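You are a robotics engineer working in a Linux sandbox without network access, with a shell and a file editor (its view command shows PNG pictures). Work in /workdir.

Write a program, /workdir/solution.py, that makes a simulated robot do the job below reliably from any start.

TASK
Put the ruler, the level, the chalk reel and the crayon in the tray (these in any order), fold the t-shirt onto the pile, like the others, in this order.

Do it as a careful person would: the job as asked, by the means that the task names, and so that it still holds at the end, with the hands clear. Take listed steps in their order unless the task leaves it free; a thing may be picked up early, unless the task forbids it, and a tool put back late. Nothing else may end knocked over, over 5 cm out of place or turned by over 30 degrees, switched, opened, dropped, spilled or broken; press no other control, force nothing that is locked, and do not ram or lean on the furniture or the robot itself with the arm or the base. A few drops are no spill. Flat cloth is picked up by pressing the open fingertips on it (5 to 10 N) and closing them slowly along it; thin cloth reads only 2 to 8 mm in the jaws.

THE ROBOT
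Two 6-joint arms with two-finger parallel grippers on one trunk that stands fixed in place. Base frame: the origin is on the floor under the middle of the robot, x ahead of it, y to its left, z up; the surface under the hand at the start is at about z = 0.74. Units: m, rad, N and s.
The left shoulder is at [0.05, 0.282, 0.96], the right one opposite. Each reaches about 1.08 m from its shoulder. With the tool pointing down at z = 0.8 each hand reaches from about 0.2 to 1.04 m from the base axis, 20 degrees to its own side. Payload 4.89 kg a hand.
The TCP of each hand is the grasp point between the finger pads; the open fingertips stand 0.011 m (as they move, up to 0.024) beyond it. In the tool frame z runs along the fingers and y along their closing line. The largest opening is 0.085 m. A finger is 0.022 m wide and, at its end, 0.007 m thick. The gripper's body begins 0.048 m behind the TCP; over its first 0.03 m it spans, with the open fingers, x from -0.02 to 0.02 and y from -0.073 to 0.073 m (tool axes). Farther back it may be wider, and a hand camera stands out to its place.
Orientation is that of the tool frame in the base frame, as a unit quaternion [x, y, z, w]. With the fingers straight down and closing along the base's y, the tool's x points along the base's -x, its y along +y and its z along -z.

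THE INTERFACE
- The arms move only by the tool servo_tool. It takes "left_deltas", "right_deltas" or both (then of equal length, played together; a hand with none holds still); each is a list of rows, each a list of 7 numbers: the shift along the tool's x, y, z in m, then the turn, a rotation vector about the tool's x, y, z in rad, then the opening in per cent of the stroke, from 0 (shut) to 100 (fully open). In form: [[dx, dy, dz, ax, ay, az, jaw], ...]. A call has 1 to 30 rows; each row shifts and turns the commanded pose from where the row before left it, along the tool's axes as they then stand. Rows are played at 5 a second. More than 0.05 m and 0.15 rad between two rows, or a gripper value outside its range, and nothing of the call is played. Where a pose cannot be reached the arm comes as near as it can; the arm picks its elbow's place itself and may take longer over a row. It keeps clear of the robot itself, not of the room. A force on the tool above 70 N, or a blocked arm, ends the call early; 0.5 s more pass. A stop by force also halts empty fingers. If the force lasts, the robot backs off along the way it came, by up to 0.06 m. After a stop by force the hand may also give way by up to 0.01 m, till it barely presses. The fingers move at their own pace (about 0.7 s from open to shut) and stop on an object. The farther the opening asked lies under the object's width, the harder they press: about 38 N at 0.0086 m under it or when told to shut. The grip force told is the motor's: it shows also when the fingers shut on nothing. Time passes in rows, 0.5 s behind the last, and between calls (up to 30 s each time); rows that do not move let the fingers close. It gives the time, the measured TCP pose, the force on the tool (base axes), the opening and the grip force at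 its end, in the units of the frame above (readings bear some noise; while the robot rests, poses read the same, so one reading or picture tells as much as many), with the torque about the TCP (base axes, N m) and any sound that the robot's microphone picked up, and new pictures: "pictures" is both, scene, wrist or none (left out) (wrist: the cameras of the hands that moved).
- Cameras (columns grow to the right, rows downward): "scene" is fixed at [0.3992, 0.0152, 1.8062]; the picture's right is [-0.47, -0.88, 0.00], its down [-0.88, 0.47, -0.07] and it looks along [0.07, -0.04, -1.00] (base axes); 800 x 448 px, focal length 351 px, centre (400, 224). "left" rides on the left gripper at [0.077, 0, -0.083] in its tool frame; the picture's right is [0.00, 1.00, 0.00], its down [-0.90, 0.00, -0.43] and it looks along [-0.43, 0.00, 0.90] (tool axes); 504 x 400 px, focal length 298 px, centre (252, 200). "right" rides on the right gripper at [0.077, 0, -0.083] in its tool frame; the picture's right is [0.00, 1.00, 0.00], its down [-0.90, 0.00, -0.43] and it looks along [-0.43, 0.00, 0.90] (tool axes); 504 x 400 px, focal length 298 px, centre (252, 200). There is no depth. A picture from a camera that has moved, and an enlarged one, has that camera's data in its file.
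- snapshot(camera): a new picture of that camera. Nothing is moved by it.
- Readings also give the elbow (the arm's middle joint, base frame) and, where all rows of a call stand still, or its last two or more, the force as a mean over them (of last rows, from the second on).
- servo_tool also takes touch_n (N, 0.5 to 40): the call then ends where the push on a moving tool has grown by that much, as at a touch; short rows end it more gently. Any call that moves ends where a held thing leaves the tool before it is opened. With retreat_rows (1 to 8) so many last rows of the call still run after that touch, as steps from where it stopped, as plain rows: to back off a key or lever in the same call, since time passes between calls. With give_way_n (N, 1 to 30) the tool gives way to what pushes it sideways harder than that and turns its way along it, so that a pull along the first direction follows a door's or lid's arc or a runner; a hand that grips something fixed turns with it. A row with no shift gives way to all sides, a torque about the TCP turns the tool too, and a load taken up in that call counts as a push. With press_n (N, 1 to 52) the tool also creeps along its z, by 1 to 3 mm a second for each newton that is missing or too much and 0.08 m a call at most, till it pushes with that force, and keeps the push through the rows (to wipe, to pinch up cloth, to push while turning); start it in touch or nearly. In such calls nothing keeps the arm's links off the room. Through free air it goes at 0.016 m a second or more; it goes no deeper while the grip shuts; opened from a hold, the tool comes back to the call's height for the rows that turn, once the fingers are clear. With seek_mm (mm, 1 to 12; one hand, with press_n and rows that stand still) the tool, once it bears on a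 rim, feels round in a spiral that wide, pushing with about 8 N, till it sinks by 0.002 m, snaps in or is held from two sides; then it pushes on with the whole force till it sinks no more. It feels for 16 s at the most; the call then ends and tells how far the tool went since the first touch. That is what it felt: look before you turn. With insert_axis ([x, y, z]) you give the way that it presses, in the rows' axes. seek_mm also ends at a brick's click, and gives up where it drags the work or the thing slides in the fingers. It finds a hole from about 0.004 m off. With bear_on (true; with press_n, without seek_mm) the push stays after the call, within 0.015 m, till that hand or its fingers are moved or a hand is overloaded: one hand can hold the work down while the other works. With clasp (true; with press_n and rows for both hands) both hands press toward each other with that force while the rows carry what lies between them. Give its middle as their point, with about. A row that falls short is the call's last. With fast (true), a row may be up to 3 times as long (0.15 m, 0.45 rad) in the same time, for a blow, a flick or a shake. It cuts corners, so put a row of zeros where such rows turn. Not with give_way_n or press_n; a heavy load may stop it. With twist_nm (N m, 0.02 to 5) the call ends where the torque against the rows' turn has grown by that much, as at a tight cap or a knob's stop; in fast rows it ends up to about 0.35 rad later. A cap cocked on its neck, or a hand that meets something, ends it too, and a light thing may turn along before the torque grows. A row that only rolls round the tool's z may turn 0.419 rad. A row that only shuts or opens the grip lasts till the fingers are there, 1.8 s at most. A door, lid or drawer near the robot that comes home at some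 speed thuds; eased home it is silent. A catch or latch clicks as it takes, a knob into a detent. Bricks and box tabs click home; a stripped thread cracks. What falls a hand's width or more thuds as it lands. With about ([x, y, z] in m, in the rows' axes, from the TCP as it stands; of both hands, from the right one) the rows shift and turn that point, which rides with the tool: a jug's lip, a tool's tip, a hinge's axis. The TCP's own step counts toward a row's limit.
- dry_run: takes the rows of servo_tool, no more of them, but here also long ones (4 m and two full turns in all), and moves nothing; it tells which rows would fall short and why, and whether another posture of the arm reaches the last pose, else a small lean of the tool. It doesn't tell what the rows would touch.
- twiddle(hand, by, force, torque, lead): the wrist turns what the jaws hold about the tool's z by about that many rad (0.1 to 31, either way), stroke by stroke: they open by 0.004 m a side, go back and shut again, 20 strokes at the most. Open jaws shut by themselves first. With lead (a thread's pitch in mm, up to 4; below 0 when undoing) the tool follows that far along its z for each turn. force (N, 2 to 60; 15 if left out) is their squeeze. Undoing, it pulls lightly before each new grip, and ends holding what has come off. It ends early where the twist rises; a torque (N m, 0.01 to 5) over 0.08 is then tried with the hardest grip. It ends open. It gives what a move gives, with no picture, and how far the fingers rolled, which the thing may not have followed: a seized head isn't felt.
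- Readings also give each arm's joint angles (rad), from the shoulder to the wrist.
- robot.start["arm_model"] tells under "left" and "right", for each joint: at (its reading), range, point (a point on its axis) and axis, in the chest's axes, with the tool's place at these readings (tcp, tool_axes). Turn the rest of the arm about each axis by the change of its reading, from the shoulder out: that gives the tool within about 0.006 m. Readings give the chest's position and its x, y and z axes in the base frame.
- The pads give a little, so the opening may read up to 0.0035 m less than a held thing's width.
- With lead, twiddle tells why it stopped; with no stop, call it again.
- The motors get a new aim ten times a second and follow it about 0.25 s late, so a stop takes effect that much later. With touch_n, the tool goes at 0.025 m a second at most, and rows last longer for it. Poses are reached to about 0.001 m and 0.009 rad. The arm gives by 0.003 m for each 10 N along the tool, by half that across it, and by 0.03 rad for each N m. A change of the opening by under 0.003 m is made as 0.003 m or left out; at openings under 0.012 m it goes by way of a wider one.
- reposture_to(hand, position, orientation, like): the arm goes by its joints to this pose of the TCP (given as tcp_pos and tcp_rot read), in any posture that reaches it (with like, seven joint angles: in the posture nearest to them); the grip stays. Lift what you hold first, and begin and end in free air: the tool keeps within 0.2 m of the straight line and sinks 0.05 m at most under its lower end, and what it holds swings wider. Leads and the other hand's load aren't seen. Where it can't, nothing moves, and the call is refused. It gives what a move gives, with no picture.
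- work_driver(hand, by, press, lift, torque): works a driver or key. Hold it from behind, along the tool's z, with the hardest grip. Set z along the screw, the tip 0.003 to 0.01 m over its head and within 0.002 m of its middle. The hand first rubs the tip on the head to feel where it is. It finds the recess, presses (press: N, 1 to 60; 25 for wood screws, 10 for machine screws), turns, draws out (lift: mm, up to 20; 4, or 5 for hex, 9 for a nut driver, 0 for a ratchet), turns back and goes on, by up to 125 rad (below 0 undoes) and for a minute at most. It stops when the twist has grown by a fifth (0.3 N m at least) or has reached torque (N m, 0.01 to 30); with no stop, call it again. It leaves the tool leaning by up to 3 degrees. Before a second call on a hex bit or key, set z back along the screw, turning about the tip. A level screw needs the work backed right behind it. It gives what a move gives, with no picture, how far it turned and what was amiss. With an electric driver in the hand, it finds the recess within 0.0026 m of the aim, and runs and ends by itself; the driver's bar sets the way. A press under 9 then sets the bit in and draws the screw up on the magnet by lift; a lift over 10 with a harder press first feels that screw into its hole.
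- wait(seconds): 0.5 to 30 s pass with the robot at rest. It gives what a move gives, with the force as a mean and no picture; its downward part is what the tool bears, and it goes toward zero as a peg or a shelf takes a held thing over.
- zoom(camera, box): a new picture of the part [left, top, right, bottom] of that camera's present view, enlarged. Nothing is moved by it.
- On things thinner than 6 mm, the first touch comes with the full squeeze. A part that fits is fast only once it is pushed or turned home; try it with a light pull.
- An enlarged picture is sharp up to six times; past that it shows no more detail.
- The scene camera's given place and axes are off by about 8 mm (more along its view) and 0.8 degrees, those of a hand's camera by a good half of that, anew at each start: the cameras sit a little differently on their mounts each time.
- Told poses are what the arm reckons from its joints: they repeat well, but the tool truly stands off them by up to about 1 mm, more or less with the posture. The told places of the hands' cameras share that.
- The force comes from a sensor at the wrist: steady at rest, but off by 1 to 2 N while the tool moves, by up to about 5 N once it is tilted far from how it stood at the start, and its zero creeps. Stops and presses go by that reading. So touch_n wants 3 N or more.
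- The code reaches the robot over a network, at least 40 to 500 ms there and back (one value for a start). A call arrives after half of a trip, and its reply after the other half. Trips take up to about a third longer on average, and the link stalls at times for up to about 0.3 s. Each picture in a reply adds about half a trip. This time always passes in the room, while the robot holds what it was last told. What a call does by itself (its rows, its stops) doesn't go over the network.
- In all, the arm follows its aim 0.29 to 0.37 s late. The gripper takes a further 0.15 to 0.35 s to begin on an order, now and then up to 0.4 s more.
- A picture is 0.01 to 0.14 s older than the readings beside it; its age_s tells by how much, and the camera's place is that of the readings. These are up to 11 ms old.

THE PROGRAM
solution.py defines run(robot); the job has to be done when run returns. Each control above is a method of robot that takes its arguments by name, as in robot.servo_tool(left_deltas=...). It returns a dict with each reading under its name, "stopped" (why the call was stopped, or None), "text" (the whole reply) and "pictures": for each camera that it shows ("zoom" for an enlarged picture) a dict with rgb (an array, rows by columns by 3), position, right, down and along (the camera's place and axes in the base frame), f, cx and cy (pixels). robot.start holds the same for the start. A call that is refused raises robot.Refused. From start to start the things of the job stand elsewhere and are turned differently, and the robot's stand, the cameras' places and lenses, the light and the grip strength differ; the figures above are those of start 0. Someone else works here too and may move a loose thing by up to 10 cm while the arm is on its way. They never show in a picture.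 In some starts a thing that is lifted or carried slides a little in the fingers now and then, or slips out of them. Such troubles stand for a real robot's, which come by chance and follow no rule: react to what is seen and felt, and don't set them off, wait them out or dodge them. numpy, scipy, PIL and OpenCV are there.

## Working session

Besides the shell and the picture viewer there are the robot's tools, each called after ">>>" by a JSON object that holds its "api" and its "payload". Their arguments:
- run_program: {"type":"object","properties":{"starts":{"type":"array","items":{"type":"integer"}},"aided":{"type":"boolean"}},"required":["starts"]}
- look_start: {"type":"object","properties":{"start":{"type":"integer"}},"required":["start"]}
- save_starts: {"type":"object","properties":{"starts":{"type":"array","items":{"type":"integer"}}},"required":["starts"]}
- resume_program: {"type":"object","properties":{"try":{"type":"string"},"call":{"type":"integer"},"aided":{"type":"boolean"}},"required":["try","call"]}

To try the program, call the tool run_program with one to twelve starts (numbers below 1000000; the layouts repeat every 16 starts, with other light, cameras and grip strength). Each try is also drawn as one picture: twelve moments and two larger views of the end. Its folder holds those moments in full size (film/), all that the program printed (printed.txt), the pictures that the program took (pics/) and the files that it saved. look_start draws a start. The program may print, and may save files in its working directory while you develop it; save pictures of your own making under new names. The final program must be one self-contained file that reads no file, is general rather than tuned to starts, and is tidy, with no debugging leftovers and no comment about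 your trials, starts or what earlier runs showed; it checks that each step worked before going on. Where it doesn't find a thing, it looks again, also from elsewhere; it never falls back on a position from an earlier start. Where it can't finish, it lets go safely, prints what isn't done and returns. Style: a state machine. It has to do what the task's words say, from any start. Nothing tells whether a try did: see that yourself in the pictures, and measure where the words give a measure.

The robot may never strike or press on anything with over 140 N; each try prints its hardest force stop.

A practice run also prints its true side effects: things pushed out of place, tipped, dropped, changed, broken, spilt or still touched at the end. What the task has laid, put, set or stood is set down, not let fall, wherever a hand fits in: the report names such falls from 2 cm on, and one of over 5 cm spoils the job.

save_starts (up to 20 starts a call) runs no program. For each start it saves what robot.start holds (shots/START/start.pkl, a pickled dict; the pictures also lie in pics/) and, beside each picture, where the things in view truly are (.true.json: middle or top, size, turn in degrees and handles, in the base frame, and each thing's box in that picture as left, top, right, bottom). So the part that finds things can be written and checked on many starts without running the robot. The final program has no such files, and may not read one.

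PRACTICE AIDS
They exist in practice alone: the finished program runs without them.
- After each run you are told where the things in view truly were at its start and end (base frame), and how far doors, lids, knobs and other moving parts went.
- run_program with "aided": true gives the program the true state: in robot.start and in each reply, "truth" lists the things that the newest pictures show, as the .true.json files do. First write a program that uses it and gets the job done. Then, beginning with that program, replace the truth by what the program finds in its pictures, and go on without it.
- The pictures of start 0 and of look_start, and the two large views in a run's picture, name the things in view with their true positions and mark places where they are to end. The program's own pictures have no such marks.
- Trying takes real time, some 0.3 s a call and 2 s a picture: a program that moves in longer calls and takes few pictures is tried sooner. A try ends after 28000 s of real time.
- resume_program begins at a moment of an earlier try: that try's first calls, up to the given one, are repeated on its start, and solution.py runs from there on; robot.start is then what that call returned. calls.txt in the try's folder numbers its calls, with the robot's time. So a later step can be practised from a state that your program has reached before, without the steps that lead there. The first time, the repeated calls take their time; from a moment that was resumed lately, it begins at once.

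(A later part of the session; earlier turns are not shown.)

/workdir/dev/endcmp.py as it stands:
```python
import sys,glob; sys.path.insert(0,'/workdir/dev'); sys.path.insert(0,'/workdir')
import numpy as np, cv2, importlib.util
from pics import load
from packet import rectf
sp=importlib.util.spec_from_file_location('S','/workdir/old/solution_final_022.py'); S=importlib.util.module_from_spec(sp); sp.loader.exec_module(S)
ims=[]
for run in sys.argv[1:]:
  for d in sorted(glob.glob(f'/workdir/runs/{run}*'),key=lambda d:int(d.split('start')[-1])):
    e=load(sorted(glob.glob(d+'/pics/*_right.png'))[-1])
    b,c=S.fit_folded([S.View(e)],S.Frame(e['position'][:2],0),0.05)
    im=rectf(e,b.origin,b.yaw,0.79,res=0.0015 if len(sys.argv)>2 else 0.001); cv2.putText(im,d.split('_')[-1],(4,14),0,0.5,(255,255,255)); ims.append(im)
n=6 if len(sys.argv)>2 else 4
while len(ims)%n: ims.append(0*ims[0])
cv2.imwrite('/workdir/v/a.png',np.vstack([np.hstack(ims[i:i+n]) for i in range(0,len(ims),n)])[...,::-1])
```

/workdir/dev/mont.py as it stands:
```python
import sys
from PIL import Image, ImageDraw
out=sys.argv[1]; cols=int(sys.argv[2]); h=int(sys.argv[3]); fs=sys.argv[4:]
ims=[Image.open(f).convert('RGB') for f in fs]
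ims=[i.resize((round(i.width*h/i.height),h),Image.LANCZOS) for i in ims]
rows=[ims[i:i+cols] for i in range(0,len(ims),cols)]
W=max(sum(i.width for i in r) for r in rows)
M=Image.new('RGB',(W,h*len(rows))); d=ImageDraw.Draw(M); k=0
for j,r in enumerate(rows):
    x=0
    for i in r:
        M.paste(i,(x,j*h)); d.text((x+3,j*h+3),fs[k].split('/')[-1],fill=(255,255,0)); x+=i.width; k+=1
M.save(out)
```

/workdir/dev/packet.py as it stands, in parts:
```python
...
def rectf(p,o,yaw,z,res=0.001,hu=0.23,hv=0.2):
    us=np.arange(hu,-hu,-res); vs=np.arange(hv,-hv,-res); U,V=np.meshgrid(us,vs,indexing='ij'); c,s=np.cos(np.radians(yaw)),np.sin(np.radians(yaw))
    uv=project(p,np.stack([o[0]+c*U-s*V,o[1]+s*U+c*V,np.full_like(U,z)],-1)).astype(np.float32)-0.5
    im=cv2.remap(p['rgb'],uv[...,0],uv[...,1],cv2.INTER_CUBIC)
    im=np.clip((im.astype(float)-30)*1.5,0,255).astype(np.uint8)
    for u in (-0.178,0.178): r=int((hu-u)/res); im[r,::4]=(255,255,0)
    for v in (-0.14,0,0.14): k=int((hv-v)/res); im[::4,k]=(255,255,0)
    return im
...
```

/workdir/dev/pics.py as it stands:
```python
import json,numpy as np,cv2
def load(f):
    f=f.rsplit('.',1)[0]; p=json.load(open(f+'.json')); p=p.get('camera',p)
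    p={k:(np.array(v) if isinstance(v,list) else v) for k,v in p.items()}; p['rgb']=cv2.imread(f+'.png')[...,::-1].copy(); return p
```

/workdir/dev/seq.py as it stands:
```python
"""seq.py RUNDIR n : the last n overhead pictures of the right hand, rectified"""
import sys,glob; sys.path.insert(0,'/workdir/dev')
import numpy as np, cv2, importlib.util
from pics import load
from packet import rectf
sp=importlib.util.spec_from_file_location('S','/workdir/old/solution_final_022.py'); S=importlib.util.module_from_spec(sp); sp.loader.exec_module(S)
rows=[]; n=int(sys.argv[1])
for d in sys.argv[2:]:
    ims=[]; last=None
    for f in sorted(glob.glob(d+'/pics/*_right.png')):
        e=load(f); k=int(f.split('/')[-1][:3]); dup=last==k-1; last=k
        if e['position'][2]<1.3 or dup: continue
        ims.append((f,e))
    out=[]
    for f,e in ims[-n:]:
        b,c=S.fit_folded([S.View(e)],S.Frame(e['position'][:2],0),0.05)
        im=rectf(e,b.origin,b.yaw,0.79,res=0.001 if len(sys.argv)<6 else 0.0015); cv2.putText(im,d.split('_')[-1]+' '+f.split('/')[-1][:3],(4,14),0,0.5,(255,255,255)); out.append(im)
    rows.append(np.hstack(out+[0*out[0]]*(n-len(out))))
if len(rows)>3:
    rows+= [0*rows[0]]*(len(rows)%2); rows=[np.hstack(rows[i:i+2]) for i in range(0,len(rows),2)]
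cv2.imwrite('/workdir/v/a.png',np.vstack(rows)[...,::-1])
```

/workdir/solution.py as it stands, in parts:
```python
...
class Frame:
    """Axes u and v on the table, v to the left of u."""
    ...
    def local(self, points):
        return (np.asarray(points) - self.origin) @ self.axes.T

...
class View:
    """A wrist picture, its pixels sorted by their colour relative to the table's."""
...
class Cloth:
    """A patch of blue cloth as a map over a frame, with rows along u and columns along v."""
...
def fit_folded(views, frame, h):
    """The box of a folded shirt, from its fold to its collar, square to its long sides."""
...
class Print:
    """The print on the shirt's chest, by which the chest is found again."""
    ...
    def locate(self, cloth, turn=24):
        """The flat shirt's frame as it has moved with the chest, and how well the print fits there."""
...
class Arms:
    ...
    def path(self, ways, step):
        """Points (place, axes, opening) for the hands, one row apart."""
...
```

>>> {"api": "run_program", "payload": {"starts": [40012,40013,40014,40015,40016,40017,40018,40019,40020,40021,40022,40023]}}

```text
start 40012: the program ran to its end; ended at 359 s after 153 calls; force stops 0; side effects: none; picture: runs/039_start40012/film.png
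truly, at the start (base frame, m): ruler middle [0.265, 0.253, 0.748], turned 83.0 degrees; tray top [0.535, 0.246, 0.744], turned 76.0 degrees; level middle [0.36, 0.356, 0.749], turned 93.0 degrees; chalk reel middle [0.346, 0.25, 0.755], turned -171.0 degrees; crayon middle [0.306, 0.151, 0.748], turned -13.0 degrees; blue t-shirt middle [0.585, -0.219, 0.742], its own corners (two of the hem, then the upper outer ends) [[0.205, 0.01, 0.742], [0.231, -0.487, 0.742], [0.786, -0.571, 0.741], [0.748, 0.152, 0.742]], the middle of its top edge [0.898, -0.203, 0.742], 100% lying open; tray middle [0.535, 0.246, 0.76], turned -104.0 degrees
truly, at the end (base frame, m): ruler middle [0.57, 0.236, 0.752], turned 74.0 degrees; tray top [0.539, 0.244, 0.744], turned 76.0 degrees; level middle [0.527, 0.225, 0.753], turned 78.0 degrees; chalk reel middle [0.494, 0.275, 0.759], turned 76.0 degrees; crayon middle [0.61, 0.226, 0.752], turned -105.0 degrees; blue t-shirt middle [0.374, -0.667, 0.791], its own corners (two of the hem, then the upper outer ends) [[0.513, -0.627, 0.781], [0.524, -0.707, 0.781], [0.437, -0.63, 0.792], [0.419, -0.714, 0.78]], the middle of its top edge [0.558, -0.673, 0.781], 29% lying open; tray middle [0.539, 0.244, 0.76], turned -104.0 degrees
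Done.

start 40013: the program ran to its end; ended at 367 s after 160 calls; force stops 0; side effects: none; picture: runs/039_start40013/film.png
truly, at the start (base frame, m): ruler middle [0.415, 0.229, 0.748], turned 136.0 degrees; tray top [0.605, 0.158, 0.744], turned 110.0 degrees; level middle [0.368, 0.121, 0.749], turned -175.0 degrees; chalk reel middle [0.41, 0.05, 0.755], turned -10.0 degrees; crayon middle [0.371, -0.03, 0.748], turned -13.0 degrees; blue t-shirt middle [0.685, -0.319, 0.742], its own corners (two of the hem, then the upper outer ends) [[0.305, -0.09, 0.742], [0.332, -0.587, 0.742], [0.886, -0.671, 0.741], [0.848, 0.052, 0.742]], the middle of its top edge [0.998, -0.302, 0.742], 100% lying open; tray middle [0.605, 0.158, 0.76], turned -70.0 degrees
truly, at the end (base frame, m): ruler middle [0.639, 0.172, 0.752], turned 108.0 degrees; tray top [0.609, 0.159, 0.744], turned 110.0 degrees; level middle [0.608, 0.139, 0.753], turned 111.0 degrees; chalk reel middle [0.551, 0.168, 0.759], turned -69.0 degrees; crayon middle [0.677, 0.184, 0.752], turned -70.0 degrees; blue t-shirt middle [0.475, -0.758, 0.791], its own corners (two of the hem, then the upper outer ends) [[0.615, -0.744, 0.781], [0.612, -0.78, 0.781], [0.518, -0.698, 0.789], [0.525, -0.805, 0.78]], the middle of its top edge [0.658, -0.775, 0.781], 28% lying open
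Done.

start 40014: the program ran to its end; ended at 318 s after 146 calls; force stops 0; side effects: none; picture: runs/039_start40014/film.png
truly, at the start (base frame, m): ruler middle [0.41, 0.235, 0.748], turned 153.0 degrees; tray top [0.515, 0.053, 0.744], turned 95.0 degrees; level middle [0.318, 0.119, 0.749], turned -8.0 degrees; chalk reel middle [0.324, 0.011, 0.755], turned 3.0 degrees; crayon middle [0.305, -0.103, 0.748], turned 10.0 degrees; blue t-shirt middle [0.635, -0.369, 0.742], its own corners (two of the hem, then the upper outer ends) [[0.255, -0.14, 0.742], [0.281, -0.637, 0.742], [0.836, -0.721, 0.741], [0.798, 0.002, 0.742]], the middle of its top edge [0.948, -0.353, 0.742], 100% lying open; tray middle [0.515, 0.053, 0.76], turned -85.0 degrees
truly, at the end (base frame, m): ruler middle [0.552, 0.061, 0.752], turned 95.0 degrees; tray top [0.519, 0.055, 0.744], turned 96.0 degrees; level middle [0.513, 0.035, 0.753], turned -83.0 degrees; chalk reel middle [0.465, 0.079, 0.759], turned -82.0 degrees; crayon middle [0.593, 0.064, 0.752], turned -83.0 degrees; blue t-shirt middle [0.426, -0.819, 0.791], its own corners (two of the hem, then the upper outer ends) [[0.566, -0.788, 0.788], [0.56, -0.857, 0.781], [0.485, -0.782, 0.79], [0.471, -0.867, 0.78]], the middle of its top edge [0.609, -0.827, 0.781], 29% lying open
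Done.

start 40015: the program ran to its end; ended at 326 s after 148 calls; force stops 0; side effects: none; picture: runs/039_start40015/film.png
truly, at the start (base frame, m): ruler middle [0.273, 0.2, 0.748], turned -21.0 degrees; tray top [0.495, 0.086, 0.744], turned 86.0 degrees; level middle [0.38, 0.302, 0.749], turned 166.0 degrees; chalk reel middle [0.287, 0.063, 0.755], turned -10.0 degrees; crayon middle [0.317, -0.02, 0.748], turned -8.0 degrees; blue t-shirt middle [0.585, -0.319, 0.742], its own corners (two of the hem, then the upper outer ends) [[0.205, -0.09, 0.742], [0.231, -0.587, 0.742], [0.786, -0.671, 0.741], [0.748, 0.052, 0.742]], the middle of its top edge [0.898, -0.303, 0.742], 100% lying open; tray middle [0.495, 0.086, 0.76], turned -94.0 degrees
truly, at the end (base frame, m): ruler middle [0.529, 0.08, 0.752], turned -96.0 degrees; tray top [0.498, 0.084, 0.744], turned 86.0 degrees; level middle [0.488, 0.065, 0.753], turned 86.0 degrees; chalk reel middle [0.448, 0.117, 0.759], turned -94.0 degrees; crayon middle [0.57, 0.079, 0.752], turned -94.0 degrees; blue t-shirt middle [0.369, -0.767, 0.79], its own corners (two of the hem, then the upper outer ends) [[0.508, -0.727, 0.781], [0.495, -0.81, 0.781], [0.429, -0.721, 0.789], [0.413, -0.792, 0.78]], the middle of its top edge [0.554, -0.774, 0.781], 30% lying open
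Done.

start 40016: the program ran to its end; ended at 292 s after 143 calls; force stops 0; side effects: none; picture: runs/039_start40016/film.png
truly, at the start (base frame, m): ruler middle [0.542, 0.306, 0.748], turned -35.0 degrees; tray top [0.662, 0.126, 0.744], turned 89.0 degrees; level middle [0.49, 0.175, 0.749], turned 1.0 degrees; chalk reel middle [0.414, 0.048, 0.755], turned -6.0 degrees; crayon middle [0.479, -0.02, 0.748], turned 0.0 degrees; blue t-shirt middle [0.735, -0.319, 0.742], its own corners (two of the hem, then the upper outer ends) [[0.355, -0.09, 0.742], [0.381, -0.587, 0.742], [0.936, -0.671, 0.741], [0.898, 0.052, 0.742]], the middle of its top edge [1.048, -0.303, 0.742], 100% lying open; tray middle [0.662, 0.126, 0.76], turned -91.0 degrees
truly, at the end (base frame, m): ruler middle [0.696, 0.127, 0.752], turned -91.0 degrees; tray top [0.664, 0.128, 0.744], turned 89.0 degrees; level middle [0.656, 0.107, 0.753], turned -89.0 degrees; chalk reel middle [0.612, 0.157, 0.759], turned -90.0 degrees; crayon middle [0.736, 0.127, 0.752], turned -91.0 degrees; blue t-shirt middle [0.525, -0.767, 0.791], its own corners (two of the hem, then the upper outer ends) [[0.667, -0.723, 0.781], [0.673, -0.803, 0.781], [0.575, -0.756, 0.794], [0.572, -0.79, 0.78]], the middle of its top edge [0.709, -0.772, 0.781], 29% lying open
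Done.

start 40017: the program ran to its end; ended at 308 s after 145 calls; force stops 0; side effects: none; picture: runs/039_start40017/film.png
truly, at the start (base frame, m): ruler middle [0.349, 0.325, 0.748], turned -99.0 degrees; tray top [0.554, 0.23, 0.744], turned 102.0 degrees; level middle [0.335, 0.23, 0.749], turned 3.0 degrees; chalk reel middle [0.373, 0.162, 0.755], turned 5.0 degrees; crayon middle [0.342, 0.042, 0.748], turned 4.0 degrees; blue t-shirt middle [0.635, -0.219, 0.742], its own corners (two of the hem, then the upper outer ends) [[0.255, 0.01, 0.742], [0.281, -0.487, 0.742], [0.836, -0.571, 0.741], [0.798, 0.152, 0.742]], the middle of its top edge [0.948, -0.203, 0.742], 100% lying open; tray middle [0.554, 0.23, 0.76], turned -78.0 degrees
truly, at the end (base frame, m): ruler middle [0.592, 0.239, 0.752], turned -78.0 degrees; tray top [0.556, 0.231, 0.744], turned 102.0 degrees; level middle [0.552, 0.207, 0.753], turned -76.0 degrees; chalk reel middle [0.499, 0.247, 0.759], turned -78.0 degrees; crayon middle [0.624, 0.246, 0.752], turned -78.0 degrees; blue t-shirt middle [0.431, -0.667, 0.791], its own corners (two of the hem, then the upper outer ends) [[0.578, -0.628, 0.781], [0.573, -0.689, 0.781], [0.481, -0.614, 0.789], [0.469, -0.679, 0.78]], the middle of its top edge [0.615, -0.676, 0.781], 29% lying open; tray middle [0.556, 0.231, 0.76], turned -78.0 degrees
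Done.

start 40018: the program ran to its end; ended at 352 s after 152 calls; force stops 0; side effects: none; picture: runs/039_start40018/film.png
truly, at the start (base frame, m): ruler middle [0.289, 0.176, 0.752], turned -32.0 degrees; tray top [0.504, 0.078, 0.744], turned 93.0 degrees; level middle [0.316, 0.071, 0.749], turned 5.0 degrees; chalk reel middle [0.259, -0.038, 0.755], turned 20.0 degrees; crayon middle [0.368, 0.333, 0.748], turned -54.0 degrees; blue t-shirt middle [0.585, -0.319, 0.742], its own corners (two of the hem, then the upper outer ends) [[0.205, -0.09, 0.742], [0.231, -0.587, 0.742], [0.786, -0.671, 0.741], [0.748, 0.052, 0.742]], the middle of its top edge [0.898, -0.303, 0.742], 100% lying open; tray middle [0.504, 0.078, 0.76], turned -87.0 degrees
truly, at the end (base frame, m): ruler middle [0.54, 0.082, 0.756], turned -89.0 degrees; tray top [0.505, 0.077, 0.744], turned 93.0 degrees; level middle [0.502, 0.055, 0.753], turned -87.0 degrees; chalk reel middle [0.453, 0.102, 0.759], turned -87.0 degrees; crayon middle [0.577, 0.081, 0.752], turned -88.0 degrees; blue t-shirt middle [0.378, -0.766, 0.79], its own corners (two of the hem, then the upper outer ends) [[0.522, -0.716, 0.781], [0.52, -0.818, 0.791], [0.431, -0.726, 0.794], [0.431, -0.811, 0.78]], the middle of its top edge [0.563, -0.776, 0.781], 29% lying open
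Done.

start 40019: the program ran to its end; ended at 365 s after 143 calls; force stops 0; side effects: none; picture: runs/039_start40019/film.png
truly, at the start (base frame, m): ruler middle [0.328, 0.239, 0.752], turned -9.0 degrees; tray top [0.545, 0.158, 0.744], turned 78.0 degrees; level middle [0.357, 0.342, 0.749], turned -110.0 degrees; chalk reel middle [0.338, 0.157, 0.755], turned -15.0 degrees; crayon middle [0.32, 0.093, 0.748], turned -6.0 degrees; blue t-shirt middle [0.635, -0.269, 0.742], its own corners (two of the hem, then the upper outer ends) [[0.255, -0.04, 0.742], [0.281, -0.537, 0.742], [0.836, -0.621, 0.741], [0.798, 0.102, 0.742]], the middle of its top edge [0.948, -0.253, 0.742], 100% lying open; tray middle [0.545, 0.158, 0.76], turned -102.0 degrees
truly, at the end (base frame, m): ruler middle [0.582, 0.151, 0.756], turned -103.0 degrees; tray top [0.547, 0.157, 0.744], turned 78.0 degrees; level middle [0.539, 0.139, 0.753], turned -100.0 degrees; chalk reel middle [0.502, 0.197, 0.759], turned -101.0 degrees; crayon middle [0.618, 0.143, 0.752], turned -102.0 degrees; blue t-shirt middle [0.423, -0.72, 0.791], its own corners (two of the hem, then the upper outer ends) [[0.568, -0.68, 0.781], [0.566, -0.767, 0.782], [0.474, -0.696, 0.795], [0.464, -0.774, 0.78]], the middle of its top edge [0.606, -0.719, 0.781], 29% lying open; tray middle [0.547, 0.157, 0.76], turned -102.0 degrees
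Done.

start 40020: the program ran to its end; ended at 358 s after 143 calls; force stops 0; side effects: none; picture: runs/039_start40020/film.png
truly, at the start (base frame, m): ruler middle [0.396, 0.22, 0.752], turned 6.0 degrees; tray top [0.616, 0.193, 0.744], turned 87.0 degrees; level middle [0.426, 0.161, 0.749], turned 3.0 degrees; chalk reel middle [0.443, 0.088, 0.755], turned 12.0 degrees; crayon middle [0.399, 0.352, 0.748], turned -19.0 degrees; blue t-shirt middle [0.685, -0.219, 0.742], its own corners (two of the hem, then the upper outer ends) [[0.305, 0.01, 0.742], [0.331, -0.487, 0.742], [0.886, -0.571, 0.741], [0.848, 0.152, 0.742]], the middle of its top edge [0.998, -0.203, 0.742], 100% lying open; tray middle [0.616, 0.193, 0.76], turned -93.0 degrees
truly, at the end (base frame, m): ruler middle [0.656, 0.195, 0.756], turned -93.0 degrees; tray top [0.62, 0.194, 0.744], turned 87.0 degrees; level middle [0.613, 0.175, 0.753], turned -91.0 degrees; chalk reel middle [0.569, 0.225, 0.759], turned -92.0 degrees; crayon middle [0.694, 0.193, 0.752], turned -92.0 degrees; blue t-shirt middle [0.479, -0.667, 0.79], its own corners (two of the hem, then the upper outer ends) [[0.623, -0.624, 0.781], [0.615, -0.71, 0.781], [0.535, -0.637, 0.798], [0.525, -0.707, 0.78]], the middle of its top edge [0.662, -0.676, 0.781], 29% lying open; tray middle [0.62, 0.194, 0.76], turned -93.0 degrees
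Done.

start 40021: the program ran to its end; ended at 321 s after 150 calls; force stops 0; side effects: none; picture: runs/039_start40021/film.png
truly, at the start (base frame, m): ruler middle [0.354, 0.31, 0.752], turned -3.0 degrees; tray top [0.54, 0.182, 0.744], turned 83.0 degrees; level middle [0.442, 0.385, 0.749], turned -139.0 degrees; chalk reel middle [0.316, 0.204, 0.755], turned -8.0 degrees; crayon middle [0.304, 0.103, 0.748], turned -26.0 degrees; blue t-shirt middle [0.635, -0.219, 0.742], its own corners (two of the hem, then the upper outer ends) [[0.255, 0.01, 0.742], [0.281, -0.487, 0.742], [0.836, -0.571, 0.741], [0.798, 0.152, 0.742]], the middle of its top edge [0.948, -0.203, 0.742], 100% lying open; tray middle [0.54, 0.182, 0.76], turned -97.0 degrees
truly, at the end (base frame, m): ruler middle [0.582, 0.179, 0.756], turned -98.0 degrees; tray top [0.543, 0.18, 0.744], turned 82.0 degrees; level middle [0.538, 0.163, 0.753], turned 82.0 degrees; chalk reel middle [0.499, 0.218, 0.759], turned -98.0 degrees; crayon middle [0.618, 0.173, 0.752], turned -98.0 degrees; blue t-shirt middle [0.423, -0.668, 0.791], its own corners (two of the hem, then the upper outer ends) [[0.566, -0.628, 0.785], [0.554, -0.71, 0.781], [0.483, -0.631, 0.793], [0.463, -0.695, 0.78]], the middle of its top edge [0.605, -0.677, 0.781], 29% lying open; tray middle [0.543, 0.18, 0.76], turned -98.0 degrees
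Done.

start 40022: the program ran to its end; ended at 337 s after 147 calls; force stops 0; side effects: none; picture: runs/039_start40022/film.png
truly, at the start (base frame, m): ruler middle [0.309, 0.245, 0.748], turned 177.0 degrees; tray top [0.567, 0.231, 0.744], turned 91.0 degrees; level middle [0.362, 0.354, 0.749], turned 104.0 degrees; chalk reel middle [0.383, 0.164, 0.755], turned -20.0 degrees; crayon middle [0.275, 0.047, 0.748], turned -6.0 degrees; blue t-shirt middle [0.585, -0.219, 0.742], its own corners (two of the hem, then the upper outer ends) [[0.205, 0.01, 0.742], [0.231, -0.487, 0.742], [0.786, -0.571, 0.741], [0.748, 0.152, 0.742]], the middle of its top edge [0.898, -0.203, 0.742], 100% lying open; tray middle [0.567, 0.231, 0.76], turned -89.0 degrees
truly, at the end (base frame, m): ruler middle [0.602, 0.233, 0.752], turned 89.0 degrees; tray top [0.57, 0.233, 0.744], turned 90.0 degrees; level middle [0.561, 0.212, 0.753], turned 90.0 degrees; chalk reel middle [0.518, 0.261, 0.759], turned -89.0 degrees; crayon middle [0.643, 0.233, 0.752], turned -89.0 degrees; blue t-shirt middle [0.374, -0.676, 0.791], its own corners (two of the hem, then the upper outer ends) [[0.514, -0.654, 0.787], [0.52, -0.717, 0.78], [0.432, -0.639, 0.791], [0.414, -0.728, 0.78]], the middle of its top edge [0.555, -0.682, 0.781], 28% lying open; tray middle [0.57, 0.233, 0.76], turned -90.0 degrees
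Done.

start 40023: the program ran to its end; ended at 314 s after 145 calls; force stops 0; side effects: none; picture: runs/039_start40023/film.png
truly, at the start (base frame, m): ruler middle [0.328, 0.375, 0.752], turned -14.0 degrees; tray top [0.564, 0.32, 0.744], turned 71.0 degrees; level middle [0.431, 0.478, 0.749], turned 16.0 degrees; chalk reel middle [0.324, 0.232, 0.755], turned 7.0 degrees; crayon middle [0.372, 0.174, 0.748], turned -1.0 degrees; blue t-shirt middle [0.635, -0.169, 0.742], its own corners (two of the hem, then the upper outer ends) [[0.255, 0.06, 0.742], [0.281, -0.437, 0.742], [0.836, -0.521, 0.741], [0.798, 0.202, 0.742]], the middle of its top edge [0.948, -0.153, 0.742], 100% lying open; tray middle [0.564, 0.32, 0.76], turned -109.0 degrees
truly, at the end (base frame, m): ruler middle [0.602, 0.308, 0.756], turned -109.0 degrees; tray top [0.567, 0.318, 0.744], turned 71.0 degrees; level middle [0.555, 0.3, 0.753], turned -109.0 degrees; chalk reel middle [0.527, 0.362, 0.759], turned -108.0 degrees; crayon middle [0.635, 0.294, 0.752], turned -109.0 degrees; blue t-shirt middle [0.421, -0.617, 0.791], its own corners (two of the hem, then the upper outer ends) [[0.55, -0.588, 0.787], [0.569, -0.653, 0.781], [0.482, -0.566, 0.79], [0.471, -0.635, 0.78]], the middle of its top edge [0.605, -0.622, 0.781], 29% lying open; tray middle [0.567, 0.318, 0.76], turned -109.0 degrees
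Done.
```

```bash
cd /workdir && cp solution.py old/solution_final_039.py && rm -rf old/src_039 && cp -r src old/src_039 && python3 dev/verdict.py 039 && python3 dev/endcmp.py 039 && cp v/a.png v/end039.png; cat dev/endsig.py
```

```text
start40012  fit 0.99 pile 0.357x0.281 stack 0.367x0.290 beyond pile mm: fold +10 collar  +4 right  +2 left  +8 turn +1.2
start40013  fit 0.98 pile 0.364x0.326 stack 0.361x0.278 beyond pile mm: fold  -3 collar +18 right +17 left -64 turn -20.7
start40014  fit 0.99 pile 0.357x0.280 stack 0.363x0.286 beyond pile mm: fold  +2 collar  +6 right  +3 left  +4 turn -1.5
start40015  fit 0.99 pile 0.359x0.282 stack 0.365x0.294 beyond pile mm: fold +12 collar  +0 right  +3 left +11 turn +1.0
start40016  fit 0.99 pile 0.353x0.278 stack 0.359x0.290 beyond pile mm: fold  -1 collar  +6 right  +5 left  +9 turn -0.3
start40017  fit 0.99 pile 0.350x0.278 stack 0.353x0.280 beyond pile mm: fold  -2 collar  +8 right  -4 left  +9 turn +0.4
start40018  fit 0.99 pile 0.363x0.284 stack 0.367x0.298 beyond pile mm: fold  +0 collar  +8 right  +3 left  +7 turn +0.0
start40019  fit 0.99 pile 0.361x0.284 stack 0.365x0.293 beyond pile mm: fold +12 collar  +3 right  +7 left  +5 turn +2.2
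start40020  fit 0.99 pile 0.359x0.281 stack 0.361x0.298 beyond pile mm: fold  -5 collar  +7 right  +8 left  +8 turn -1.1
start40021  fit 1.00 pile 0.357x0.282 stack 0.365x0.293 beyond pile mm: fold  +5 collar  +3 right  +3 left  +8 turn -0.6
start40022  fit 0.99 pile 0.351x0.275 stack 0.353x0.274 beyond pile mm: fold  +4 collar  +0 right  -3 left  +2 turn -1.0
start40023  fit 0.99 pile 0.351x0.276 stack 0.355x0.275 beyond pile mm: fold +12 collar  +7 right  -6 left  +5 turn +0.7
import sys,glob; sys.path.insert(0,'/workdir/dev')
import numpy as np, importlib.util
from pics import load
from multiprocessing import Pool
sp=importlib.util.spec_from_file_location('S','/workdir/old/solution_final_022.py'); S=importlib.util.module_from_spec(sp); sp.loader.exec_module(S)
def one(d):
    try:
        P=[p for p in map(load,sorted(glob.glob(d+'/pics/*_right.png'))[-6:]) if p['position'][2]>1.3]; a,e=P[-2:]; va,ve=S.View(a),S.View(e)
        if abs(a['position'][1]-e['position'][1])<0.2: return d+' no push'
        A=S.Frame(a['position'][:2]-(0,0.02),0); E=S.Frame(e['position'][:2]-(0,0.02),0)
        ca,ce=S.Cloth([va],A,0.06,(0.3,0.3),A.origin),S.Cloth([ve],E,0.06,(0.3,0.3),E.origin)
        f,fit=S.Print(ca).locate(ce)
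        c2=S.Cloth([ve],f,0.06,(0.3,0.3),f.origin)
        us=(-0.14,-0.05,0.05,0.12)
        dd=np.array([c2.across(u)-ca.across(u) for u in us])*1000
        return '%-22s fit %.2f shift vs felt %+3.0f %+3.0f mm yaw %+.1f  right edge %s left edge %s'%(d[5:],fit,*(1000*E.local(f.origin)),f.yaw,dd[:,0].round().astype(int),dd[:,1].round().astype(int))
    except Exception as x: return d+' '+repr(x)
if __name__=='__main__':
    ds=[d for r in sys.argv[1:] for d in sorted(glob.glob(f'runs/{r}_*'))]
    for l in Pool(4).map(one,ds): print(l)
```

View /workdir/v/end039.png

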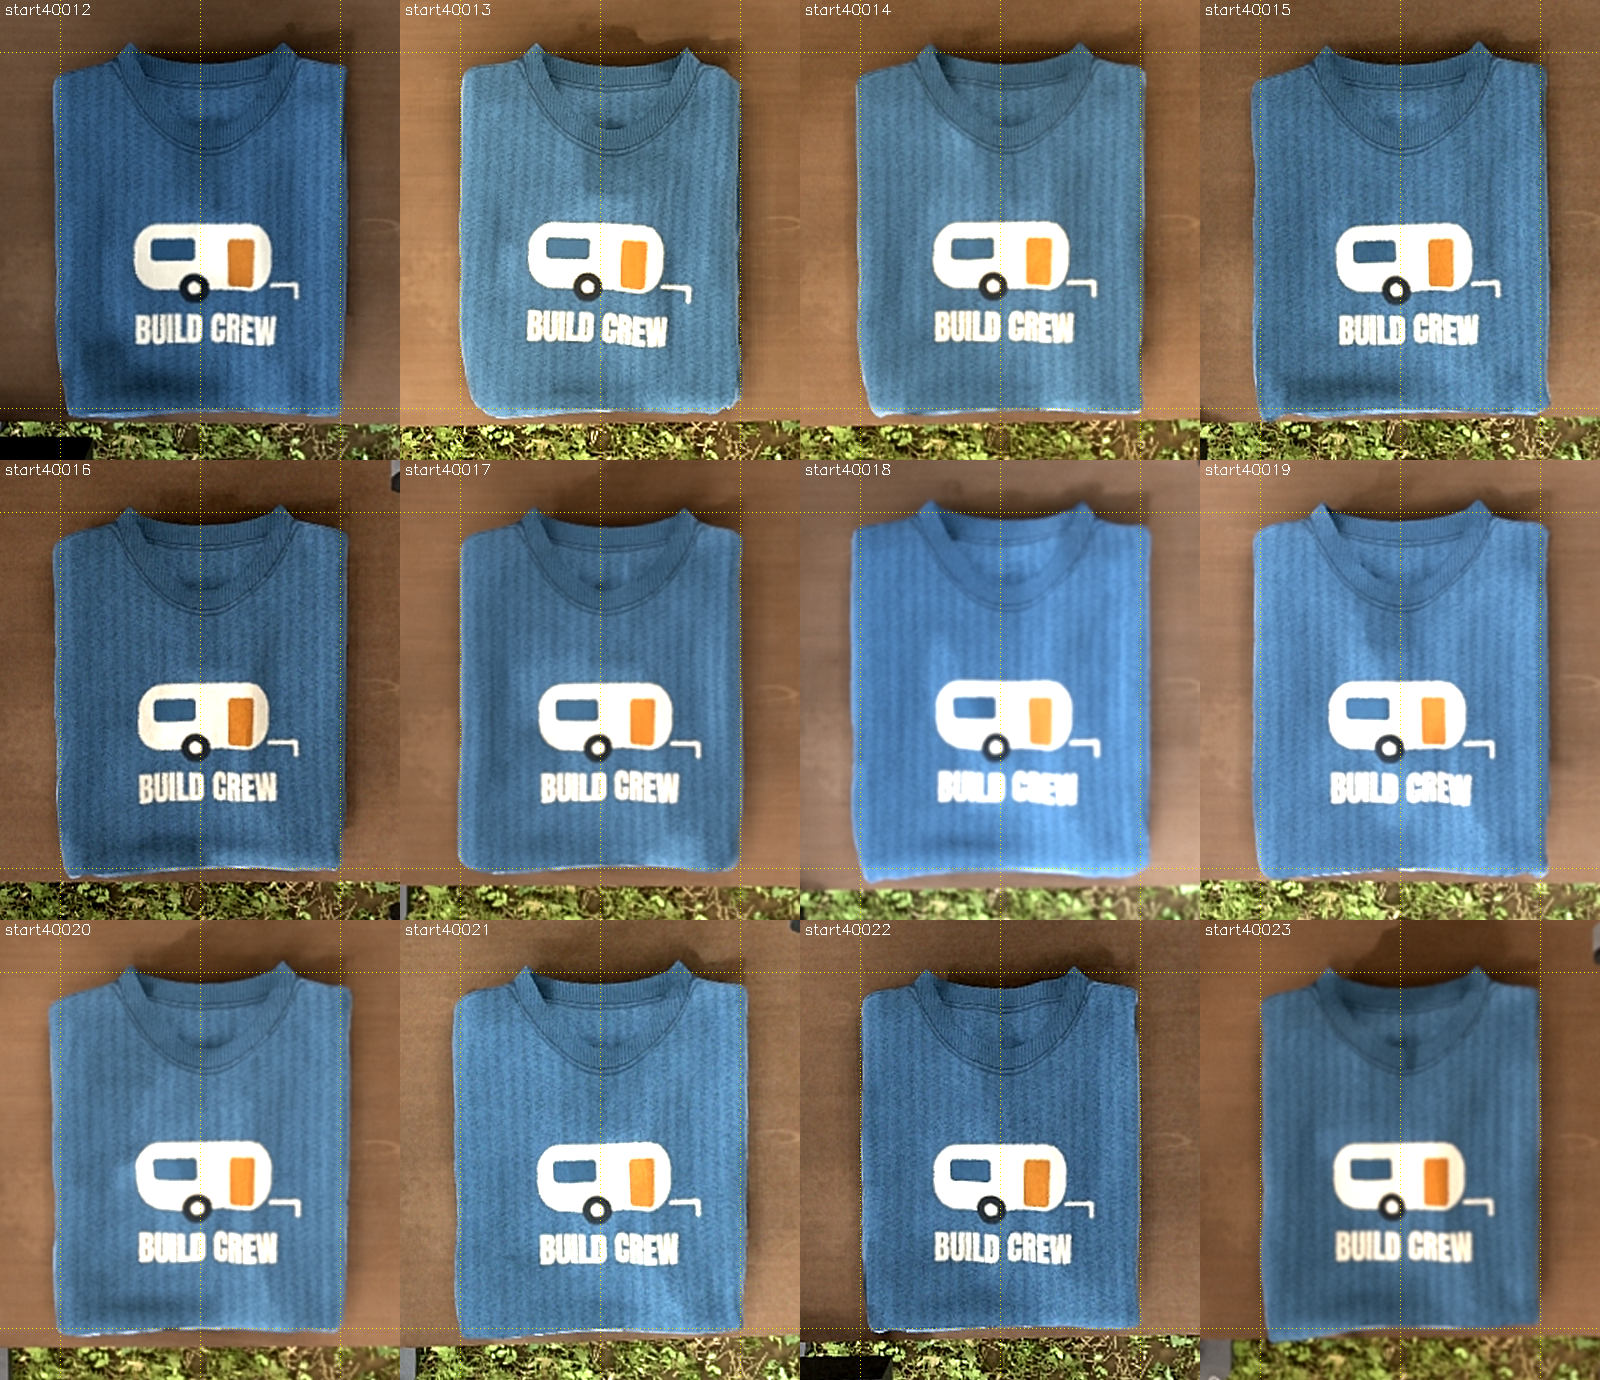

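```bash
cd /workdir && ls runs/039_start40013/pics | grep png | tr '\n' ' '; echo; tail -62 runs/039_start40013/calls.txt | cut -c1-170; python3 dev/seq.py 6 runs/039_start40013
```

```text
000_left.png 000_right.png 000_scene.png 002_left.png 005_left.png 008_left.png 010_left.png 022_left.png 025_left.png 037_left.png 039_left.png 051_left.png 054_left.png 066_left.png 068_right.png 071_right.png 073_right.png 075_right.png 078_right.png 080_right.png 083_right.png 084_right.png 086_left.png 089_left.png 098_left.png 101_right.png 103_right.png 105_right.png 108_right.png 123_left.png 125_right.png 135_right.png 155_right.png 169_right.png 171_left.png 183_left.png 185_right.png 194_right.png 196_right.png 
99 202.2 s snapshot
100 205.4 s servo_tool
101 209.0 s servo_tool
102 210.4 s servo_tool
103 215.7 s servo_tool
104 216.9 s servo_tool
105 218.6 s servo_tool
106 221.0 s servo_tool
107 221.2 s snapshot
108 225.4 s servo_tool
109 227.3 s servo_tool
110 232.5 s servo_tool
111 235.4 s servo_tool
112 236.9 s servo_tool
113 239.0 s servo_tool
114 240.9 s servo_tool
115 249.3 s servo_tool
116 251.5 s servo_tool
117 255.5 s servo_tool
118 258.0 s servo_tool
119 261.2 s servo_tool
120 264.9 s servo_tool
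121 266.6 s servo_tool
122 268.1 s servo_tool
123 272.5 s servo_tool
124 272.7 s snapshot
125 278.0 s servo_tool
126 279.9 s servo_tool
127 288.4 s servo_tool
128 289.6 s servo_tool
129 292.7 s servo_tool
130 294.1 s servo_tool
131 297.4 s servo_tool
132 300.9 s servo_tool
133 302.4 s servo_tool
134 303.8 s servo_tool
135 308.4 s servo_tool
136 308.6 s snapshot
137 312.8 s servo_tool
138 312.9 s snapshot
139 315.3 s servo_tool
140 317.6 s servo_tool
141 319.2 s servo_tool
142 326.1 s servo_tool
143 333.0 s servo_tool
144 336.7 s servo_tool
145 338.4 s servo_tool
146 339.9 s servo_tool
147 341.7 s servo_tool
148 341.9 s snapshot
149 345.4 s servo_tool
150 345.6 s snapshot
151 349.0 s servo_tool
152 352.6 s servo_tool
153 354.2 s servo_tool
154 359.5 s servo_tool
155 360.9 s servo_tool
156 362.5 s servo_tool
157 365.2 s servo_tool
158 365.4 s snapshot
159 366.8 s servo_tool
160 367.0 s snapshot
```

View /workdir/v/a.png

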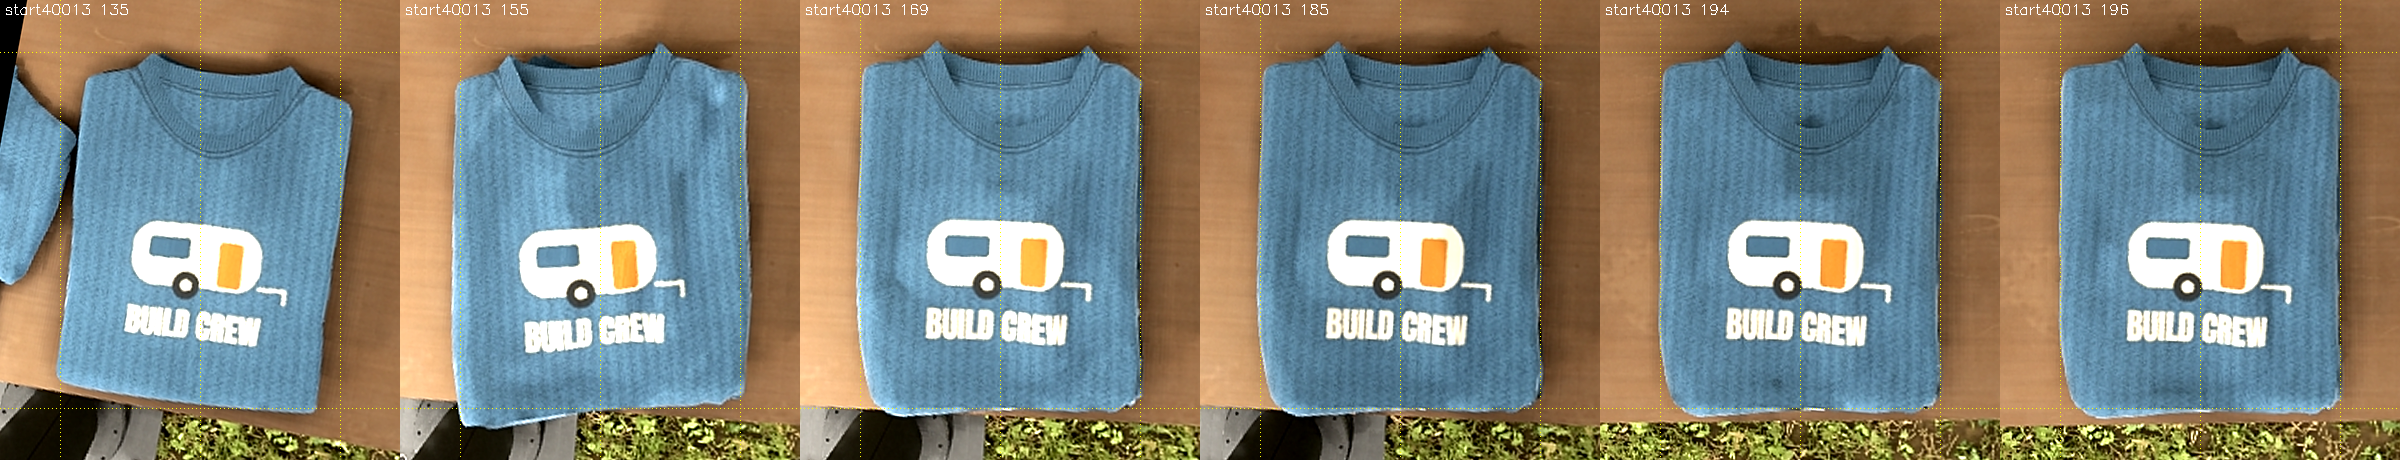

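```bash
cd /workdir && cat > /tmp/m13.py <<'E'
import sys; sys.path[:0]=['/workdir/dev','/workdir']
import numpy as np, cv2
from pics import load
from packet import rectf
import solution as S
d='/workdir/runs/039_start40013/pics/'
home,a,b=[load(d+f'{n}_right.png') for n in (125,135,169)]
vh,va,vb=S.View(home),S.View(a),S.View(b)
hp,hc=S.fit_folded([vh],S.Frame(home['position'][:2],0),0.025)
pr=S.Print(S.Cloth([vh],hp,0.04,(0.3,0.3),hp.origin))
g=S.Frame(a['position'][:2],0)
pile,fit=pr.locate(S.Cloth([va],g,0.04,(0.3,0.3),g.origin))
pk,kc=S.fit_folded([vb],pile,0.05)
lp,lk=hp.local(hc.points),pile.local(kc.points)
q=lambda l:(np.percentile(l,0.1,axis=0),np.percentile(l,99.9,axis=0))
(p0,p1),(k0,k1)=q(lp),q(lk)
print('fit %.2f'%fit,'pile %.3fx%.3f'%(hp.length,hp.width),'stack %.3fx%.3f'%(pk.length,pk.width),
 'beyond pile mm: fold %+3.0f collar %+3.0f right %+3.0f left %+3.0f'%tuple(1000*np.array([p0[0]-k0[0],k1[0]-p1[0],p0[1]-k0[1],k1[1]-p1[1]])),'turn %+.1f'%(pk.yaw-pile.yaw))
ims=[rectf(a,pile.origin,pile.yaw,0.77),rectf(b,pile.origin,pile.yaw,0.79)]
cv2.imwrite('/workdir/v/a.png',cv2.resize(np.hstack(ims),None,fx=1.6,fy=1.6)[...,::-1])
E
python3 /tmp/m13.py; ls runs/039_start40013 runs/039_start40013/film; for d in runs/039_*; do echo $d $(grep -c snapshot $d/calls.txt) $(grep -c servo $d/calls.txt) $(ls $d/pics/*_left.png | wc -l) $(ls $d/pics/*_right.png | wc -l); done
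```

```text
fit 0.99 pile 0.357x0.279 stack 0.361x0.278 beyond pile mm: fold  +4 collar  +7 right  -7 left  +7 turn +0.3
runs/039_start40013:
calls.txt
film
film.png
pics
printed.txt
solution.py

runs/039_start40013/film:
00_0s.png
01_18s.png
02_43s.png
03_60s.png
04_79s.png
05_105s.png
06_132s.png
07_175s.png
08_209s.png
09_249s.png
10_315s.png
11_367s.png
runs/039_start40012 40 113 22 20
runs/039_start40013 36 124 18 20
runs/039_start40014 36 110 19 19
runs/039_start40015 37 111 20 19
runs/039_start40016 35 108 18 19
runs/039_start40017 36 109 19 19
runs/039_start40018 39 113 22 19
runs/039_start40019 35 108 18 19
runs/039_start40020 35 108 18 19
runs/039_start40021 38 112 21 19
runs/039_start40022 37 110 20 19
runs/039_start40023 36 109 19 19
```

View /workdir/v/a.png

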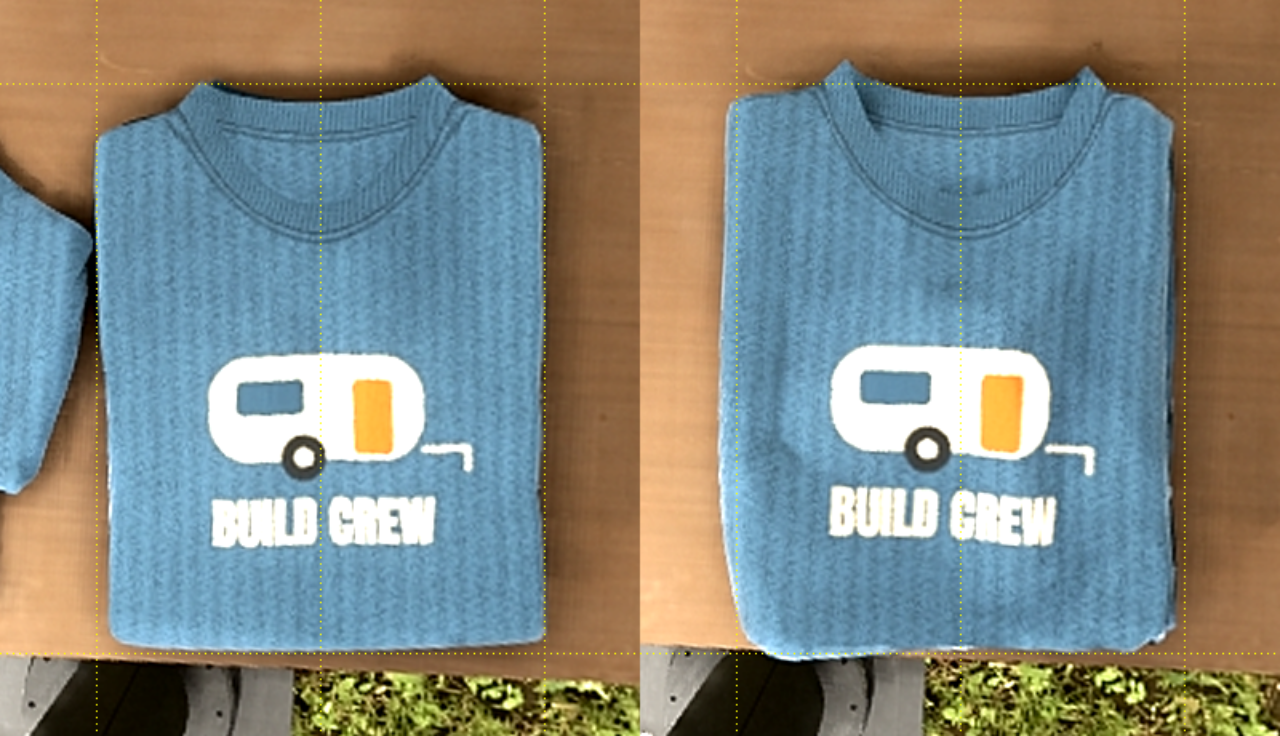

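View /workdir/runs/039_start40013/film.png

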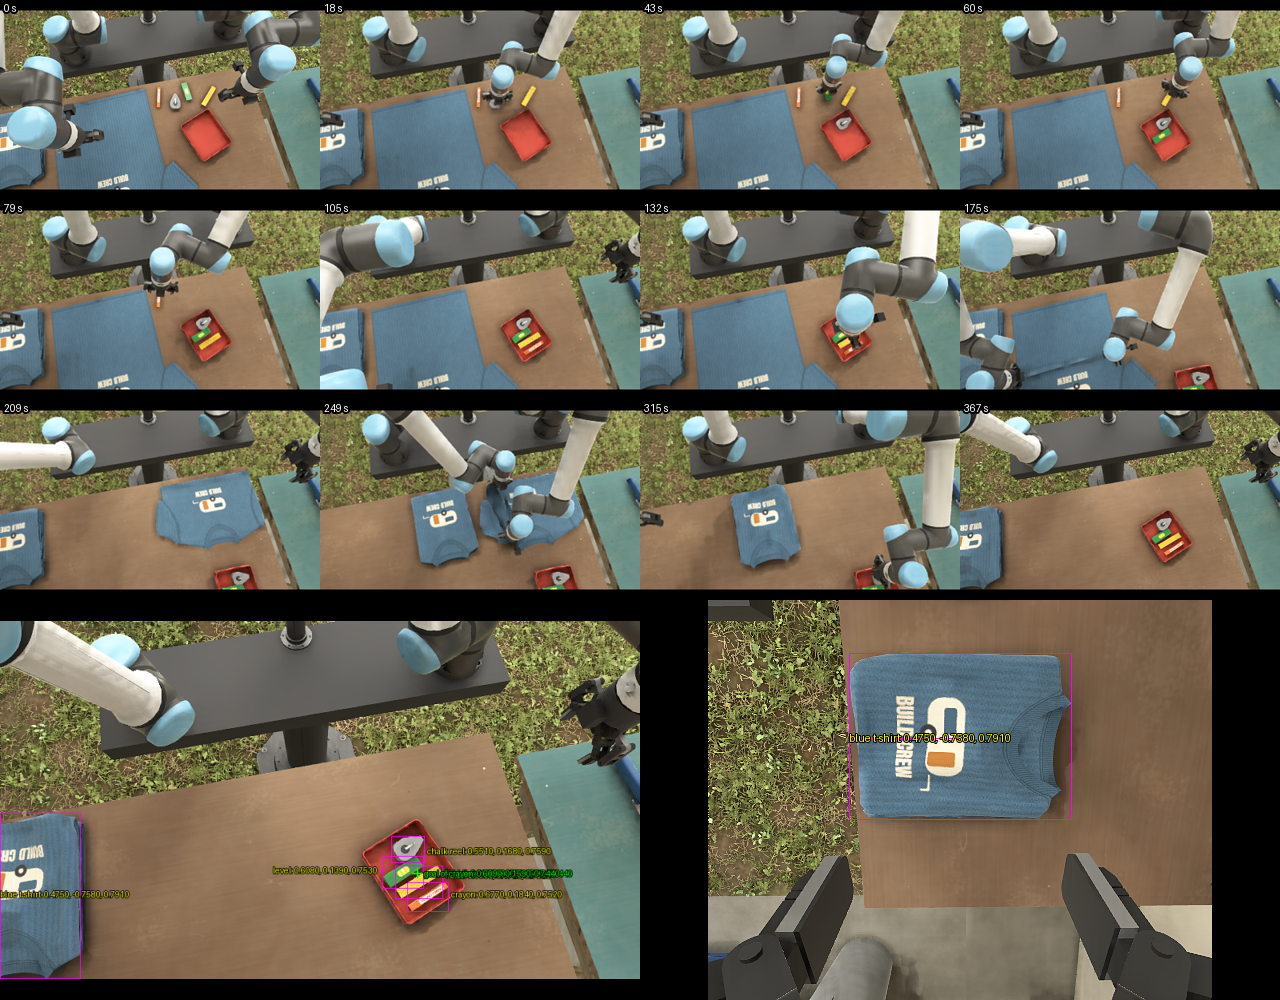

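```bash
cd /workdir && python3 - <<'E'
import glob
for d in sorted(glob.glob('runs/039_*')):
    L=[l.split() for l in open(d+'/calls.txt') if l.split()[0].isdigit()]
    runs=[];n=0
    for l in L:
        if l[3]=='snapshot':
            if n: runs.append(n)
            n=0
        else: n+=1
    print(d[-5:], ' '.join(map(str,runs)))
E
python3 - <<'E'
rows=[(108,225.4),(109,227.3),(110,232.5),(111,235.4),(112,236.9),(113,239.0),(114,240.9),(115,249.3),(116,251.5),(117,255.5),(118,258.0),(119,261.2),(120,264.9),(121,266.6),(122,268.1),(123,272.5)]
E
tail -45 runs/039_start40016/calls.txt | head -26; python3 dev/mont.py v/a.png 4 300 $(for d in runs/039_*; do ls $d/pics/*_left.png | tail -1; done)
```

```text
40012 1 1 1 1 1 8 1 8 1 1 1 1 8 1 8 1 1 1 1 1 1 1 1 1 7 1 1 1 1 1 11 1 7 11 1 9 1 7 1
40013 1 1 1 1 8 1 8 1 8 1 8 1 1 1 1 1 1 1 1 1 7 1 1 1 1 11 1 7 16 11 1 9 1 7 1
40014 1 1 1 1 1 8 1 8 1 8 1 8 1 1 1 1 1 1 1 1 1 7 1 1 1 1 11 1 7 11 1 10 1 7 1
40015 1 1 1 1 1 1 8 1 8 1 8 1 8 1 1 1 1 1 1 1 1 1 7 1 1 1 1 11 1 7 11 1 10 1 7 1
40016 1 1 1 1 8 1 8 1 8 1 8 1 1 1 1 1 1 1 1 1 7 1 1 1 1 11 1 7 11 1 9 1 7 1
40017 1 1 1 1 1 8 1 8 1 8 1 8 1 1 1 1 1 1 1 1 1 7 1 1 1 1 11 1 7 11 1 9 1 7 1
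40018 1 1 1 1 1 1 1 1 8 1 8 1 8 1 8 1 1 1 1 1 1 1 1 1 7 1 1 1 1 11 1 7 11 1 10 1 7 1
40019 1 1 1 1 8 1 8 1 8 1 8 1 1 1 1 1 1 1 1 1 7 1 1 1 1 11 1 7 11 1 9 1 7 1
40020 1 1 1 1 8 1 8 1 8 1 8 1 1 1 1 1 1 1 1 1 7 1 1 1 1 11 1 7 11 1 9 1 7 1
40021 1 1 1 1 8 1 8 1 8 1 1 1 1 8 1 1 1 1 1 1 1 1 1 7 1 1 1 1 11 1 7 11 1 10 1 7 1
40022 1 1 1 1 1 8 1 8 1 8 1 1 8 1 1 1 1 1 1 1 1 1 7 1 1 1 1 11 1 7 11 1 9 1 7 1
40023 1 1 1 1 1 8 1 8 1 8 1 8 1 1 1 1 1 1 1 1 1 7 1 1 1 1 11 1 7 11 1 9 1 7 1
99 187.0 s snapshot
100 190.0 s servo_tool
101 193.3 s servo_tool
102 195.2 s servo_tool
103 200.3 s servo_tool
104 201.3 s servo_tool
105 202.8 s servo_tool
106 205.0 s servo_tool
107 205.1 s snapshot
108 209.2 s servo_tool
109 210.8 s servo_tool
110 219.1 s servo_tool
111 220.7 s servo_tool
112 223.6 s servo_tool
113 225.9 s servo_tool
114 228.9 s servo_tool
115 232.2 s servo_tool
116 233.6 s servo_tool
117 235.0 s servo_tool
118 239.7 s servo_tool
119 239.7 s snapshot
120 243.7 s servo_tool
121 243.7 s snapshot
122 245.9 s servo_tool
123 247.9 s servo_tool
124 249.3 s servo_tool
```

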